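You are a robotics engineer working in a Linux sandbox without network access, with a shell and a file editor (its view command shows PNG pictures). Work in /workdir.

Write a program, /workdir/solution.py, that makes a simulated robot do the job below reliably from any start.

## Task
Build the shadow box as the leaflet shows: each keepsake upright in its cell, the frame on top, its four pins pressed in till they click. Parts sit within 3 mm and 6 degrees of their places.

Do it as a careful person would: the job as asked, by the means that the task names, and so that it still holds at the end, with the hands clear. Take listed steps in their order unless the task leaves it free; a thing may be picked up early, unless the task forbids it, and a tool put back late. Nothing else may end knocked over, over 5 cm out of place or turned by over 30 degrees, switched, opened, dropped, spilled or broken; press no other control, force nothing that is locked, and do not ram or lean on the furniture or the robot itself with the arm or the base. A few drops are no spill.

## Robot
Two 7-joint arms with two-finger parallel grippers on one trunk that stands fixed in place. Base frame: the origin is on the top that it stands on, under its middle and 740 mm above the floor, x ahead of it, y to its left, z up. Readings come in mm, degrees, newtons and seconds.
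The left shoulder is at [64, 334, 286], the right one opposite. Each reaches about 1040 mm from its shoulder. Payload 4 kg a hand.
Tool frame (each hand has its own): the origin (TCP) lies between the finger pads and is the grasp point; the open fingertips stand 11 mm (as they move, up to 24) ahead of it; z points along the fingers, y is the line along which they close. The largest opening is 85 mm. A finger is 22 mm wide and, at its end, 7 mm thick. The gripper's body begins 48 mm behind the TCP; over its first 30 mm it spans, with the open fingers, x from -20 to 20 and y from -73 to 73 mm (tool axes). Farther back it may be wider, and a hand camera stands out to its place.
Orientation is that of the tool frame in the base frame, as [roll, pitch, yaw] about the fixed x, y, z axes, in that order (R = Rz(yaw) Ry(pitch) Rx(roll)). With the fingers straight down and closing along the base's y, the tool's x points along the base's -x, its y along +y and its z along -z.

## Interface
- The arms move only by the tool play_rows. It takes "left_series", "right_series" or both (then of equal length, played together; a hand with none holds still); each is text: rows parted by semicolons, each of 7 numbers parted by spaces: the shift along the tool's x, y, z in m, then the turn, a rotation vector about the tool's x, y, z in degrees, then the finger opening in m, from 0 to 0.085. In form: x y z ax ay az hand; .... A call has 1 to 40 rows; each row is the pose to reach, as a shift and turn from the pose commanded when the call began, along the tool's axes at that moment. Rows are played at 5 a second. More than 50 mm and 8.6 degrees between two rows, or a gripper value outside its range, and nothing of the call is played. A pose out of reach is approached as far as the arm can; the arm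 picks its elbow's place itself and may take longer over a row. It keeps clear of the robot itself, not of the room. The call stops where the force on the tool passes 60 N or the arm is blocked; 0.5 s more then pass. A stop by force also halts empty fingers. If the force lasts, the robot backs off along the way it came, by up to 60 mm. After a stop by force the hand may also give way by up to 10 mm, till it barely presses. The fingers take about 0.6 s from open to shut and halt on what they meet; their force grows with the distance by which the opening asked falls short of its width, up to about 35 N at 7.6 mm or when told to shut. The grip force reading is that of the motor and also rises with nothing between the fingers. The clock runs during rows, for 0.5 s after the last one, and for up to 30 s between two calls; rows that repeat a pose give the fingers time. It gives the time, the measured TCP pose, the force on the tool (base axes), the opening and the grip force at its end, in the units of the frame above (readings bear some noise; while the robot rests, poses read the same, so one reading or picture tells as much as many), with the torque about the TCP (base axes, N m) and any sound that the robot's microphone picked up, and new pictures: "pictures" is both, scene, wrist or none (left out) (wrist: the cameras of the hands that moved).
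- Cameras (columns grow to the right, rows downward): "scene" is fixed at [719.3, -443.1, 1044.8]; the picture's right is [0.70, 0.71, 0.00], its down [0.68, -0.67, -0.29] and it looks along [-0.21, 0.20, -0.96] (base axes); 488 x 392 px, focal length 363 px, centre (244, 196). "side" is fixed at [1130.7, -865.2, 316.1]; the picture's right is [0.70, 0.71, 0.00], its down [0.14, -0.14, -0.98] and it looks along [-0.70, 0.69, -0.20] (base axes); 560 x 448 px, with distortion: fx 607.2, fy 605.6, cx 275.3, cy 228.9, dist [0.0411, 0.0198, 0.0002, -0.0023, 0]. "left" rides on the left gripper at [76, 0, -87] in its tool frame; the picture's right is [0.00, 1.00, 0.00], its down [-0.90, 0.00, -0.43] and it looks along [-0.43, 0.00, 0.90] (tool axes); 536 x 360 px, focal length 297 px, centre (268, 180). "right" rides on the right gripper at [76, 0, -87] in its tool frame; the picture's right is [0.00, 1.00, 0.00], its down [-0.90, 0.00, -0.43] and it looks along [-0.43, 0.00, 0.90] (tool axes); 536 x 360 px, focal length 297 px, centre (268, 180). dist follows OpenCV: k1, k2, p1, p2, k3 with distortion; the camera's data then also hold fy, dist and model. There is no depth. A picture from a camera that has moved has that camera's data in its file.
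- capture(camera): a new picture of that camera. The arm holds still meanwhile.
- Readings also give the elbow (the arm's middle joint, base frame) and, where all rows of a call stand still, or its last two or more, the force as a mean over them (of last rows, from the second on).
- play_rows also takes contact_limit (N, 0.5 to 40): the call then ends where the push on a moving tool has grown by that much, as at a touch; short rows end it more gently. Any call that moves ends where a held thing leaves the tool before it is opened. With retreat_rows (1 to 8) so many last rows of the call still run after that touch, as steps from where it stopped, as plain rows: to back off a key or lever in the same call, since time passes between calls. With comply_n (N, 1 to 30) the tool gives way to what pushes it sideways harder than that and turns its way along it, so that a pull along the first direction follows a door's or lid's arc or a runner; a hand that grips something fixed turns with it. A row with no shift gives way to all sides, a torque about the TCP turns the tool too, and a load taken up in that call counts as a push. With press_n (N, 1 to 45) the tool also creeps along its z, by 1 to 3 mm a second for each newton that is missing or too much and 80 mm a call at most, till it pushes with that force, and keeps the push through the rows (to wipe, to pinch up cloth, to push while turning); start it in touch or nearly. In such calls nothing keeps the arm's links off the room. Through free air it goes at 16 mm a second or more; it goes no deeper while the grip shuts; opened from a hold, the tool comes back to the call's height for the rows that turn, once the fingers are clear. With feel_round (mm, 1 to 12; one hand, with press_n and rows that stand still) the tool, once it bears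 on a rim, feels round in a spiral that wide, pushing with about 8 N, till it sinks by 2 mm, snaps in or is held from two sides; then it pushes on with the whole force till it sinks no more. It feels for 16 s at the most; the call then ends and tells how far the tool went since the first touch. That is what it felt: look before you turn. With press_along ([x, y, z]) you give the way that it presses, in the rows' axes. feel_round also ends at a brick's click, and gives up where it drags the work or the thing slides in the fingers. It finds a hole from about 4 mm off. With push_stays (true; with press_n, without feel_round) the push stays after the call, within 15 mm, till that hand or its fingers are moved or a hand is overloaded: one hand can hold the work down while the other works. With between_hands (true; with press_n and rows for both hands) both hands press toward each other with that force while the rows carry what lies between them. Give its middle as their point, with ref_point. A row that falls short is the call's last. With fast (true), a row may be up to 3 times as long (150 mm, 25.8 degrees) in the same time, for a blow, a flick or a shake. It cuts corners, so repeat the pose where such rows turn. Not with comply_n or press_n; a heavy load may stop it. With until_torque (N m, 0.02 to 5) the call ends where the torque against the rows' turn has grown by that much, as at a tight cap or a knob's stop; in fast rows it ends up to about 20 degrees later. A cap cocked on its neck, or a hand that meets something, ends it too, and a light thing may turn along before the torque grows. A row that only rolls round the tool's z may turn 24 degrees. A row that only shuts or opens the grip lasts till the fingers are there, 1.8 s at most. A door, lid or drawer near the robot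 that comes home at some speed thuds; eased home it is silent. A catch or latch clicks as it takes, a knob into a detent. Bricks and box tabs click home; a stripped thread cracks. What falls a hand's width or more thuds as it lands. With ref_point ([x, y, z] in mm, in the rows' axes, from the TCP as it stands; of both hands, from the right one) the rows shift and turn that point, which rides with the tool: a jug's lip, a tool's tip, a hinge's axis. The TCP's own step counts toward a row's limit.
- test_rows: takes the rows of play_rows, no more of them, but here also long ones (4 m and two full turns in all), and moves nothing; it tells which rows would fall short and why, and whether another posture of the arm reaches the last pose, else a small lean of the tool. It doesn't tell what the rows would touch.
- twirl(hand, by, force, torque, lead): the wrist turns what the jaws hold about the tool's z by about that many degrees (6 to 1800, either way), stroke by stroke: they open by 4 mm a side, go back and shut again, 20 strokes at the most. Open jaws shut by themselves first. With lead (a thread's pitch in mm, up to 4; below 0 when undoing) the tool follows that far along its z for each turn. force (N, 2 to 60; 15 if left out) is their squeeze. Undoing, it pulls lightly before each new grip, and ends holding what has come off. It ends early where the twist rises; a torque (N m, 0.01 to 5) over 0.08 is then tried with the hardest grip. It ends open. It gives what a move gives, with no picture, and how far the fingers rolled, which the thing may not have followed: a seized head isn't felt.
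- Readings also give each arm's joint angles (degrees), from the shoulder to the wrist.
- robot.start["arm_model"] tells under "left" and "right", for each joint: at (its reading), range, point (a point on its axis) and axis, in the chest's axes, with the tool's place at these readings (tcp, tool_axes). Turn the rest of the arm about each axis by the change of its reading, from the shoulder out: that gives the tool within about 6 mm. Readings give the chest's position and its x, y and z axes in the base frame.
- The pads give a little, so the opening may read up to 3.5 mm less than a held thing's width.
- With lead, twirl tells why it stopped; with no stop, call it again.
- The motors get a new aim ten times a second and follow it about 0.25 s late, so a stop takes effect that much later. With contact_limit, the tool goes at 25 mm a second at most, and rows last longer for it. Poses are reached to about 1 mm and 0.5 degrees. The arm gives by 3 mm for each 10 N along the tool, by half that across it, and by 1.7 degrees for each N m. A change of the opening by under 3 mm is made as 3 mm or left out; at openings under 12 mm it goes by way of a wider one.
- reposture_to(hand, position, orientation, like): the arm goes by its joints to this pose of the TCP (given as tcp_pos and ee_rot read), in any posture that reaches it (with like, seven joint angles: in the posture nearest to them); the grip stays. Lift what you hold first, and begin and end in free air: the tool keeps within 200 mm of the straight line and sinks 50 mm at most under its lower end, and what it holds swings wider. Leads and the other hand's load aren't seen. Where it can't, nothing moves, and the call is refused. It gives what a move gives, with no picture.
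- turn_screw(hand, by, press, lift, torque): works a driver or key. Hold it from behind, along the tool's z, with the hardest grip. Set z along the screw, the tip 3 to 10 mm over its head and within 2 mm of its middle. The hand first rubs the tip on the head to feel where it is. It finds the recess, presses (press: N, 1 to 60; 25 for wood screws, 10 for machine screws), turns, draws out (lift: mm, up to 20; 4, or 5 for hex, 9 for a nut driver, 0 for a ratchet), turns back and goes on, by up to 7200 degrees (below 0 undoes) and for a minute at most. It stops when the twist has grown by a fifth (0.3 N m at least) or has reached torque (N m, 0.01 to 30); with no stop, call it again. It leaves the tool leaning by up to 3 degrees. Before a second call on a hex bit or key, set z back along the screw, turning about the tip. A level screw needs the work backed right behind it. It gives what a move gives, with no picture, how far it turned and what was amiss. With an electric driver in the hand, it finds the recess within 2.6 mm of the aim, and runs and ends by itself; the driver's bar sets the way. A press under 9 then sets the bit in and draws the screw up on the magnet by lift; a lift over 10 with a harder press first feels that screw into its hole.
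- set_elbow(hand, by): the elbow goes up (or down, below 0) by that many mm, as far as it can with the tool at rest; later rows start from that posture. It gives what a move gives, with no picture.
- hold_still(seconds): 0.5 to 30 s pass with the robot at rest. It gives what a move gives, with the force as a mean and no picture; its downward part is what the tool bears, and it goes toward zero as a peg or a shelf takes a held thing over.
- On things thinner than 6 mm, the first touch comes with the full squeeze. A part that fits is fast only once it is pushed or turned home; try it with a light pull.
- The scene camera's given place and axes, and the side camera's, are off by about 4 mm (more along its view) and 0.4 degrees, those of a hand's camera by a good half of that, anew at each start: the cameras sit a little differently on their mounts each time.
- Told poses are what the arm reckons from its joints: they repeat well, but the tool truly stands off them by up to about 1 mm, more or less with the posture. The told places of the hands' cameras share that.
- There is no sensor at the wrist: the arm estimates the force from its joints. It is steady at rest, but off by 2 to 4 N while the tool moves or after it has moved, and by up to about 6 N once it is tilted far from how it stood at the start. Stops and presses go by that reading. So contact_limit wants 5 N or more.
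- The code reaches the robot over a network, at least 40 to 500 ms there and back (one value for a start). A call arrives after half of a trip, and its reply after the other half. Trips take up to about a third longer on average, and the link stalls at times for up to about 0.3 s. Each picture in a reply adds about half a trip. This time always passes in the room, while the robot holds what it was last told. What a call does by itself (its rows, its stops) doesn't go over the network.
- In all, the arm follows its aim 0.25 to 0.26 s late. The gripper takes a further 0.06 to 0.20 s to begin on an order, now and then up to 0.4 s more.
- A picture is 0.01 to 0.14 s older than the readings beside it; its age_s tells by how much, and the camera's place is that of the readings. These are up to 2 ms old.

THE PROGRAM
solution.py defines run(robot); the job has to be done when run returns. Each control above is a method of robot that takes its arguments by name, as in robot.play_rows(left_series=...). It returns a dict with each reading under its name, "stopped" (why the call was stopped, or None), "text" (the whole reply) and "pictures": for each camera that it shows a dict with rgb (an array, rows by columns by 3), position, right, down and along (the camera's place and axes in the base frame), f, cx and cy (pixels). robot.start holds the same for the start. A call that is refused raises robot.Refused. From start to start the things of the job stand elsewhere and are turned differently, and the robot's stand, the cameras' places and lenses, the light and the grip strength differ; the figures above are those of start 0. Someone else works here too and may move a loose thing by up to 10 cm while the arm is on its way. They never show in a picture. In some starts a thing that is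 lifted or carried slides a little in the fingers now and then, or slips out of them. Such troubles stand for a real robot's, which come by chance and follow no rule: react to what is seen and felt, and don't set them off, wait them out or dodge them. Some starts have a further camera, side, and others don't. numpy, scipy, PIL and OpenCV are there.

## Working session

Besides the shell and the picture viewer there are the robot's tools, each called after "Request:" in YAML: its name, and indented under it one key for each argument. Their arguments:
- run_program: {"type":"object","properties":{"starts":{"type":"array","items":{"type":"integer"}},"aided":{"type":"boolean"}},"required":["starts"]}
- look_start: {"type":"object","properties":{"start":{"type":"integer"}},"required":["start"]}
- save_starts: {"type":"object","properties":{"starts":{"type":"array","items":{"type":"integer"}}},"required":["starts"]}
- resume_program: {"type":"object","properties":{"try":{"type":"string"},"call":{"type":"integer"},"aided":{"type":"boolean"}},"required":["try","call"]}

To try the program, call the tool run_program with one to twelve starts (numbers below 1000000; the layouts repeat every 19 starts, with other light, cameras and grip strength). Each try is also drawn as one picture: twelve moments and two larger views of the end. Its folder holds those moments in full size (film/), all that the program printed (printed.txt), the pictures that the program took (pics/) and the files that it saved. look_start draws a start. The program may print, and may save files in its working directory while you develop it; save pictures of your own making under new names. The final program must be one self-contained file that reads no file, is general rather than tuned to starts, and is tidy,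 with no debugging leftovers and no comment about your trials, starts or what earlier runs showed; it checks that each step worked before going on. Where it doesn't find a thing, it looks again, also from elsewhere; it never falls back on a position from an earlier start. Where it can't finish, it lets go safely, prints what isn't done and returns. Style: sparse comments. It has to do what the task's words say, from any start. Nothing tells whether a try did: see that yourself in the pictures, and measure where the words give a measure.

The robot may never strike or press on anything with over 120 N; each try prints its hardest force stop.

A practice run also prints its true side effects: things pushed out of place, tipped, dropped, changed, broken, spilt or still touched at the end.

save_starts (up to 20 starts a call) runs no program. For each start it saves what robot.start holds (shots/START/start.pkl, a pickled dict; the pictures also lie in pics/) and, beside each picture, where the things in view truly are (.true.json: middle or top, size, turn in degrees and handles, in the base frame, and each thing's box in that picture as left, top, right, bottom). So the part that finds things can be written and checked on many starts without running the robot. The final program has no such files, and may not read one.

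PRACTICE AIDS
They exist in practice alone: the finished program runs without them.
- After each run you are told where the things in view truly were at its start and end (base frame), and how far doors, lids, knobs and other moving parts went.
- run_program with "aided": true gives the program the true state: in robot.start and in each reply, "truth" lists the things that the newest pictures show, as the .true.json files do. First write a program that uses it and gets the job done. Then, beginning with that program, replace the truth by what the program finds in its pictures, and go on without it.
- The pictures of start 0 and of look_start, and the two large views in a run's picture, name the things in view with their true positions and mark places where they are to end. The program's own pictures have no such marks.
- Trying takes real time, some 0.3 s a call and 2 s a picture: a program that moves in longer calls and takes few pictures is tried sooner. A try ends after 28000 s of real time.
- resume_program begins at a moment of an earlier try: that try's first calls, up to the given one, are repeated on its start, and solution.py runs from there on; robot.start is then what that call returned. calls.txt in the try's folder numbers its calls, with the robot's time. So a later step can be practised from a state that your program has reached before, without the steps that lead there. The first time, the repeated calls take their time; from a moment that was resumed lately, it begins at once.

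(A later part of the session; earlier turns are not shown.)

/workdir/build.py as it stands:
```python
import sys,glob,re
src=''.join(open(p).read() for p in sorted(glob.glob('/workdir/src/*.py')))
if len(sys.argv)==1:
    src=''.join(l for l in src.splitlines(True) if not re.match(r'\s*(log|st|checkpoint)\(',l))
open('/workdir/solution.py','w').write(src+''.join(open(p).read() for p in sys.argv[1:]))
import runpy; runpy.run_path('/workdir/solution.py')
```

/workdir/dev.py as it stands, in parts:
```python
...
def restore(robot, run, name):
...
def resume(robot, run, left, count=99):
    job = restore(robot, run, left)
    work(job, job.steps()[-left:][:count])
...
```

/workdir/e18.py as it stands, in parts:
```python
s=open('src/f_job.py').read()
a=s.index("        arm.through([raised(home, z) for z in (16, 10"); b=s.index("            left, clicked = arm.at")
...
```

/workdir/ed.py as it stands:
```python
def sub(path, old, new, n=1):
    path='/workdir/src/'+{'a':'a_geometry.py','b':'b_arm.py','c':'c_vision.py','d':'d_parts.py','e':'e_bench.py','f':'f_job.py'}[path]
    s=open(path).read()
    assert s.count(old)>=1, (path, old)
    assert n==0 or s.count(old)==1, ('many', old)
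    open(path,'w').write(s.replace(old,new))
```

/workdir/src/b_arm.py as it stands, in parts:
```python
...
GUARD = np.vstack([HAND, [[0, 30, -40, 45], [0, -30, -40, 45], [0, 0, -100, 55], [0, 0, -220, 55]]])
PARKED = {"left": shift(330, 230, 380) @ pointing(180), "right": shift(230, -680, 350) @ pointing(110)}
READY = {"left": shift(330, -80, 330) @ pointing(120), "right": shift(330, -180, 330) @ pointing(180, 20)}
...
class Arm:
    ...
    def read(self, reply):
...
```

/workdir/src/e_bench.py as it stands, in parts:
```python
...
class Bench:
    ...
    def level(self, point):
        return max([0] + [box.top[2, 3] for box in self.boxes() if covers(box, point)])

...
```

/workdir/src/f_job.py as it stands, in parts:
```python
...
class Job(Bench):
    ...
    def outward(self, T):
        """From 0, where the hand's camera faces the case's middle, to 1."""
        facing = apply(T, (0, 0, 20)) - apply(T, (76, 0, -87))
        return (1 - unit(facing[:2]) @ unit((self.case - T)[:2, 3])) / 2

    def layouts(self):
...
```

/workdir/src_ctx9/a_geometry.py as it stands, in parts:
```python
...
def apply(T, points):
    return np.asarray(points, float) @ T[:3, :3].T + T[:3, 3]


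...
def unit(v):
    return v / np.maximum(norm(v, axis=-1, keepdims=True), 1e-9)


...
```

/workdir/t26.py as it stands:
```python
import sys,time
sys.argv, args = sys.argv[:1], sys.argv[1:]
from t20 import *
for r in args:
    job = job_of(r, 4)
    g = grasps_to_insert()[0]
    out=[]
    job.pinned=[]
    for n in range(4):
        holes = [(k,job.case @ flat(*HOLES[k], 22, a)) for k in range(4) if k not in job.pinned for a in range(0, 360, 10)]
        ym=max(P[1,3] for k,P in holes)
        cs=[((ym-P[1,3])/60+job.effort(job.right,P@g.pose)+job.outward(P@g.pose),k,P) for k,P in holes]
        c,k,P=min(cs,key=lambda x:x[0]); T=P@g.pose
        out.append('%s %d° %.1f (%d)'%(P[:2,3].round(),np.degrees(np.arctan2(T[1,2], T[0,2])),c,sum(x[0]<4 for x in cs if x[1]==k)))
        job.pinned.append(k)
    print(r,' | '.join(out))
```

```bash
cd /workdir && cat > e21.py <<'EOF'
from ed import sub
sub('f', '''        """From 0, where the hand's camera faces the case's middle, to 1."""
        facing = apply(T, (0, 0, 20)) - apply(T, (76, 0, -87))
        return (1 - unit(facing[:2]) @ unit((self.case - T)[:2, 3])) / 2
''', '''        """0 where the hand's camera faces the case's middle and the lug under the hand is well clear of the frame."""
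        facing = apply(T, (0, 0, 20)) - apply(T, (76, 0, -87))
        lug = max(self.level(p) + 8 - p[2] for p in apply(T, LUG))
        return (1 - unit(facing[:2]) @ unit((self.case - T)[:2, 3])) / 2 + max(0, lug) / 4
''')
s=open('src/f_job.py').read().replace('outward','awkward'); open('src/f_job.py','w').write(s)
sub('b', '''PARKED = {''', '''LUG = [(-54, y, -83) for y in (-24, -12, 0, 12, 24)]
PARKED = {''')
EOF
python3 e21.py && sed -i 's/outward/awkward/' t26.py && time python3 t26.py 048_start4 048_start58 048_start59 048_start62 048_start66 048_start67 060_start70 060_start71; cat > exp.py <<'EOF'
def run(robot):
    job = restore(robot, '060_start70', 3)
    resume(robot, '060_start70', 3)
EOF
grep "cp 3" runs/060_start70/log.txt; python3 build.py dev.py exp.py
```

```text
048_start4 [ 588. -187.] 112° 0.7 (7) | [ 402. -195.] 132° 1.5 (7) | [ 595. -348.] 102° 0.1 (12) | [ 410. -357.] 102° 0.8 (14)
048_start58 [494. -99.] 141° 1.1 (6) | [656. -95.] 111° 1.4 (8) | [ 498. -285.] 111° 0.4 (10) | [ 660. -281.] 81° 0.5 (11)
048_start59 [576. -75.] 118° 0.9 (7) | [ 416. -100.] 148° 1.2 (6) | [ 604. -259.] 108° 0.1 (11) | [ 444. -283.] 108° 0.6 (14)
048_start62 [ 584. -135.] 119° 0.7 (7) | [ 398. -134.] 149° 1.4 (9) | [ 583. -297.] 109° 0.1 (11) | [ 397. -296.] 109° 1.0 (14)
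048_start66 [593. -84.] 122° 0.8 (7) | [408. -92.] 152° 1.2 (7) | [ 601. -246.] 112° 0.1 (11) | [ 415. -254.] 112° 0.9 (13)
048_start67 [ 480. -109.] 133° 1.2 (6) | [666. -98.] 103° 1.4 (6) | [ 675. -260.] 93° 0.4 (11) | [ 489. -271.] 113° 0.4 (10)
060_start70 [ 593. -119.] 108° 0.9 (6) | [ 407. -114.] 158° 1.3 (9) | [ 589. -281.] 108° 0.2 (12) | [ 403. -276.] 118° 1.0 (14)
060_start71 [ 592. -120.] 109° 0.9 (6) | [ 430. -118.] 149° 1.1 (7) | [ 589. -306.] 109° 0.1 (12) | [ 427. -304.] 109° 0.8 (14)
    cp 3 call 496
real	0m12.452s
user	0m12.539s
sys	0m0.088s
```

Request:
resume_program:
  try: "060_start70"
  call: 496

```text
start 70: the program ran to its end; ended at 1325 s after 242 calls; force stops 0; side effects: none; picture: runs/064_start70/film.png
truly, at the start (base frame, mm): keepsake case middle [497.0, -186.0, 18.0], turned -4.0 degrees; lighthouse tile middle [248.0, -205.0, 19.0], turned -3.0 degrees; star tile middle [333.0, -128.0, 17.0], turned 0.0 degrees; boat tile middle [155.0, -295.0, 18.0], turned 30.0 degrees; compass tile middle [105.0, -78.0, 14.0], turned 24.0 degrees; heart tile middle [333.0, -282.0, 18.0], turned 2.0 degrees; bottle tile middle [209.0, 47.0, 10.0], turned -91.0 degrees; house tile middle [248.0, -282.0, 18.0], turned 1.0 degrees; photo tile middle [333.0, -205.0, 17.0], turned -3.0 degrees; spool tile middle [163.0, -205.0, 20.0], turned 0.0 degrees; long divider middle [752.0, -331.0, 17.0], turned 3.0 degrees; short divider middle [749.0, -265.0, 17.0], turned 3.0 degrees; long divider middle [750.0, -298.0, 17.0], turned 3.0 degrees; short divider middle [747.0, -232.0, 17.0], turned 3.0 degrees; glazed frame middle [741.0, -121.0, 20.0], turned 3.0 degrees; corner pin middle [168.0, -84.0, 15.0], turned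 -102.0 degrees
truly, at the end (base frame, mm): keepsake case middle [499.0, -196.0, 18.0], turned -2.0 degrees; lighthouse tile middle [442.0, -143.0, 17.0], turned -2.0 degrees; star tile middle [500.0, -146.0, 15.0], turned -1.0 degrees; boat tile middle [558.0, -147.0, 16.0], turned -1.0 degrees; compass tile middle [440.0, -195.0, 15.0], turned -1.0 degrees; heart tile middle [498.0, -195.0, 16.0], turned -2.0 degrees; bottle tile middle [557.0, -198.0, 16.0], turned -2.0 degrees; house tile middle [439.0, -246.0, 16.0], turned -2.0 degrees; photo tile middle [497.0, -247.0, 15.0], turned -2.0 degrees; spool tile middle [556.0, -248.0, 18.0], turned -2.0 degrees; long divider middle [498.0, -221.0, 19.0], turned -2.0 degrees; short divider middle [528.0, -197.0, 19.0], turned 88.0 degrees; long divider middle [500.0, -171.0, 19.0], turned -2.0 degrees; short divider middle [470.0, -195.0, 19.0], turned 88.0 degrees; glazed frame middle [499.0, -196.0, 41.0], turned -2.0 degrees; corner pin middle [594.0, -118.0, 44.0], turned -62.0 degrees
The shadow box is built.
```

```bash
cd /workdir; grep -v "elbow\|test_rows" runs/064_start70/log.txt | cut -c1-170 | grep -v "pressed [4-7]"; grep -h "leant" runs/064_start70/trace.txt | cut -c1-300
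```

```text
STEP a pin 934.90
    #0 pin_views/scan r call 500
board [ 247.7 -176.4    7.9    0.3    0. ] 0.98 147.00
pins [('lying', 171.0, -84.0, 15.0, -100, 0.78), ('lying', 108.0, -148.0, 6.0, 81, 0.69)]
  plan left 5.75 0.75 13.00
    #1 look_at_pin/look_at l call 507
  close [('lying', 171.3, -82.1, 14.2, -104, 0.88)]
  plan left 6.61 1.50 13.00
    #2 take_pin l call 511
  two views [-0.78  0.25  0.16 -0.27  2.76  0.  ] 0.88
   gripped at [171.5 -82.3  32.3] err [-0.2  0.  -0.3  0.  -0.  -0.2] F [ 1.7 -0.5  0.6] w 12.90  
   laid at [ 303.2 -216.2   33. ] err [ 0.3 -0.2  0.3  0.1  0.2 -0.1] F [-0.1 -1.6 -0.7] w 12.90  
  plan right 0.84 0.00 13
    #3 look_at_pin/look_at r call 528
  close [('lying', 301.4, -217.0, 14.4, -179, 0.9)]
  plan right 1.91 0.00 13
    #4 take_pin r call 537
  two views [ 0.25  0.21 -0.1   0.11 -4.93  0.  ] 0.84
   gripped at [ 315.9 -216.8   34.9] err [-0.4 -0.2 -1.  -0.2  0.2 -0.2] F [-1.  -2.   3.7] w 12.90  
    #5 insert_pin/hover r call 547
  in hand [-0.8  -0.66  0.14 -0.3   1.76 -0.  ] 1.00 46.00 12.90
  hole [ 0.11 -0.45] 1.00 10.00
   peck 5.2 at [ 593.6 -139.1   75.7] err [ 0.9  0.2 -0.   0.2  0.1 -0.1] F [-2.4 -1.7  3.6] w 12.90  
   in 10.7 at [ 593.6 -138.9   70.2] err [ 2.3  0.2 -0.4  0.2  0.2 -0.2] F [-3.1 -2.2  6.2] w 12.90  
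    #6 press_pin/hover r call 557
  case moved [-0.01 -0.46  0.01 -0.13] 1.00 39.00 [0.21 0.22 0.11]
   pressed 3.8 at [ 594.1 -119.2   87.8] err [  1.4   1.6 -11.8  -0.2   0.4   0.2] F [-1.9 -2.7 19.3] w 0.00  
   pressed -0.8 at [ 593.8 -120.    83.2] err [  1.2   2.5 -10.2  -0.3   0.4   0.3] F [-2.1 -4.1 18.7] w 0.00  ['heard: snap']
    cp 2 call 566
STEP a pin 1068.80
  plan left 8.75 3.75 31.00
    #7 look_at_pin/look_at l call 572
  close [('lying', 106.9, -145.6, 6.2, 81, 0.79)]
  plan left 8.75 3.75 31.00
    #8 take_pin l call 576
  two views [-0.25  0.04 -0.07 -0.37  1.    0.  ] 0.73
   gripped at [ 104.4 -141.9   23.6] err [ 0.   0.3 -0.3  0.   0.2 -0.2] F [ 1.1 -1.4  0.8] w 30.90  
   laid at [ 299.3 -214.6   31.8] err [-0.1  0.6  0.3  0.   0.2  0.1] F [ 0.1 -1.4 -1.3] w 30.90  
  plan right 0.19 0.00 13
    #9 look_at_pin/look_at r call 593
  close [('lying', 301.5, -217.6, 14.6, 151, 0.91)]
  plan right 0.47 0.00 13
    #10 take_pin r call 599
  two views [-0.12  0.29  0.01 -0.27  0.27  0.  ] 0.84
   gripped at [ 314.6 -224.6   34.9] err [-0.2 -0.5 -1.2 -0.1 -0.  -0.2] F [-1.8 -3.4  2.4] w 12.90  
    #11 insert_pin/hover r call 609
  in hand [-0.26 -0.9  -0.26 -0.29  4.53  0.07] 0.79 36.25 12.90
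  hole [0.3  0.87] 1.00 9.00
   peck 5.1 at [ 589.3 -299.7   77.9] err [ 0.8  0.2 -0.4  0.   0.2  0.1] F [-2.6 -1.8  4.6] w 12.90  
   in 11.5 at [ 588.9 -299.6   71.5] err [ 1.4 -0.2 -0.6  0.   0.4  0.1] F [-2.9 -2.4  7.1] w 12.90  
    #12 press_pin/hover r call 619
  case moved [ 0.13 -1.57  0.05  0.01] 1.00 36.00 [0.13 0.29 0.09]
   pressed 3.8 at [ 590.2 -281.6   87.8] err [  4.   -2.4 -14.8   0.5   0.7   0.1] F [-1.3 -1.9 22.3] w 0.00  
   pressed -0.8 at [ 589.6 -281.7   83.2] err [  4.3  -2.4 -13.2   0.4   0.7   0.1] F [-0.5 -1.5 21.2] w 0.00  ['heard: snap']
    cp 1 call 629
STEP a pin 1198.50
    #13 pin_views/scan r call 632
board [ 247.5 -176.1    7.9    0.4    0. ] 0.98 145.00
pins [('lying', 457.0, 66.0, 7.0, 180, 0.44)]
  plan right 6.54 0.00 13
    #14 look_at_pin/look_at r call 636
  close [('lying', 435.4, 63.0, 6.6, -46, 0.43)]
    #15 pin_views/scan r call 640
pins [('lying', 246.0, -10.0, 6.0, -2, 0.59)]
  plan right 2.66 0.00 13
    #16 look_at_pin/look_at r call 643
  close [('lying', 246.2, -7.8, 6.4, -4, 0.81)]
  plan right 5.70 0.00 13.00
    #17 take_pin r call 662
  two views [ 0.32 -0.29  0.26  0.39 -3.86 -0.  ] 0.78
   gripped at [240.8  -7.7  24.9] err [ 0.3 -0.1 -0.2 -0.  -0.3 -0.2] F [-0.7 -1.7  1.9] w 12.90  
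   laid at [ 308.  -216.9   33.2] err [-0.  -0.2 -0.3  0.  -0.  -0. ] F [-0.7 -1.2  1. ] w 12.90  
  plan right 2.97 0.00 13
    #18 look_at_pin/look_at r call 689
  close [('lying', 309.2, -222.4, 14.3, -90, 0.92)]
  plan right 2.97 0.00 13
    #19 take_pin r call 709
  two views [ 0.41  0.2  -0.1   0.77 -3.82 -0.  ] 0.92
   gripped at [ 309.  -207.7   34.8] err [-0.1 -0.4 -0.9 -0.1 -0.   0.2] F [-1.  -2.8  3.4] w 12.90  
    #20 insert_pin/hover r call 717
  in hand [-0.97 -0.74  0.47 -0.5  -2.89 -0.  ] 0.82 39.31 12.90
  hole [-0.53  1.35] 1.00 10.00
   peck 5.8 at [ 414.1 -293.4   73.7] err [ 0.3  0.4  0.4 -0.   0.1 -0. ] F [-0.7 -2.2  1. ] w 12.90  
   in 12.0 at [ 413.8 -293.6   67.5] err [ 1.1  0.1  0.1  0.1  0.3 -0.1] F [-1.9 -1.4  3.8] w 12.90  
    #21 press_pin/hover r call 729
  case moved [ 0.13 -0.32 -0.05  0.19] 1.00 37.00 [0.23 0.23 0.12]
   pressed 3.5 at [ 403.9 -274.9   87.5] err [-1.7  0.5 -5.5  0.  -0.4  0.2] F [-2.9 -0.6 13.7] w 0.00  
   pressed -0.4 at [ 403.3 -275.2   83.6] err [-2.1  0.4 -4.6  0.1 -0.5  0.1] F [-0.9  0.7 10.6] w 0.00  ['heard: snap']
    cp 0 call 736
```

```bash
cd /workdir && python3 build.py dev.py && wc -l solution.py src/*.py && python3 -c "import ast;ast.parse(open('solution.py').read());print('ok')" && tail -30 solution.py && ls
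```

```text
  1941 solution.py
   122 src/a_geometry.py
   234 src/b_arm.py
   263 src/c_vision.py
   414 src/d_parts.py
   310 src/e_bench.py
   536 src/f_job.py
  3820 total
ok
    def __init__(self, robot, n=0): self.r, self.n = robot, n
    def __getattr__(self, k):
        v = getattr(self.r, k)
        if k in ('start', 'Refused'): return v
        def f(**kw):
            self.n += 1
            return v(**kw)
        return f
def checkpoint(job, name):
    d = dict(job.__dict__); d['left'], d['right'] = dict(job.left.__dict__), dict(job.right.__dict__); d['working'] = job.working.side
    d['views'], d['loose'] = {}, []
    d.pop('top'); d.pop('robot')
    for s in ('left', 'right'): d[s].pop('reply'); d[s].pop('chain'); d[s].pop('robot')
    pickle.dump((job.robot.n, d), open(f'cp_{name}.pkl', 'wb')); log('    cp', name, 'call', job.robot.n)
def restore(robot, run, name):
    import glob
    n, d = pickle.load(open(glob.glob(f'/workdir/runs/{run}*/cp_{name}.pkl')[0], 'rb'))
    job = Job.__new__(Job); job.__dict__.update(d); job.robot = Counting(robot, n)
    for s in ('left', 'right'):
        a = Arm.__new__(Arm); a.__dict__.update(d[s]); a.robot = job.robot; a.chain = Chain(robot.start, s); a.reply = robot.start; setattr(job, s, a)
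    job.working = getattr(job, d['working']); job.views = {}
    job.top = FRAME if job.height > RIM else CASE
    return job
def resume(robot, run, left, count=99):
    job = restore(robot, run, left)
    work(job, job.steps()[-left:][:count])
_run = run
def run(robot):
    try: _run(Counting(robot))
    except Exception as e: log('SETBACK CRASH', traceback.format_exc()); print('CRASH', repr(e)[:100])
__pycache__
base.py
build.py
dev.py
e1.py
e10.py
e11.py
e12.py
e13.py
e14.py
e15.py
e16.py
e17.py
e18.py
e19.py
e2.py
e20.py
e21.py
e3.py
e4.py
e5.py
e6.py
e7.py
e8.py
e9.py
ed.py
exp.py
inhand.py
kin.py
lf.py
lg.py
lib.py
log.txt
mont.py
ortho.py
pics
pl.sh
rs.py
runs
shots
solution.py
src
src_ctx3
src_ctx4
src_ctx5
src_ctx6
src_ctx7
src_ctx8
src_ctx9
start0
t1.py
t10.py
t11.py
t12.py
t13.py
t14.py
t15.py
t16.py
t17.py
t18.py
t19.py
t2.py
t20.py
t21.py
t22.py
t23.py
t24.py
t25.py
t26.py
t27.py
t28.py
t3.py
t4.py
t5.py
t6.py
t7.py
t8.py
t9.py
tiles.pkl
trace.txt
tt.py
v
```

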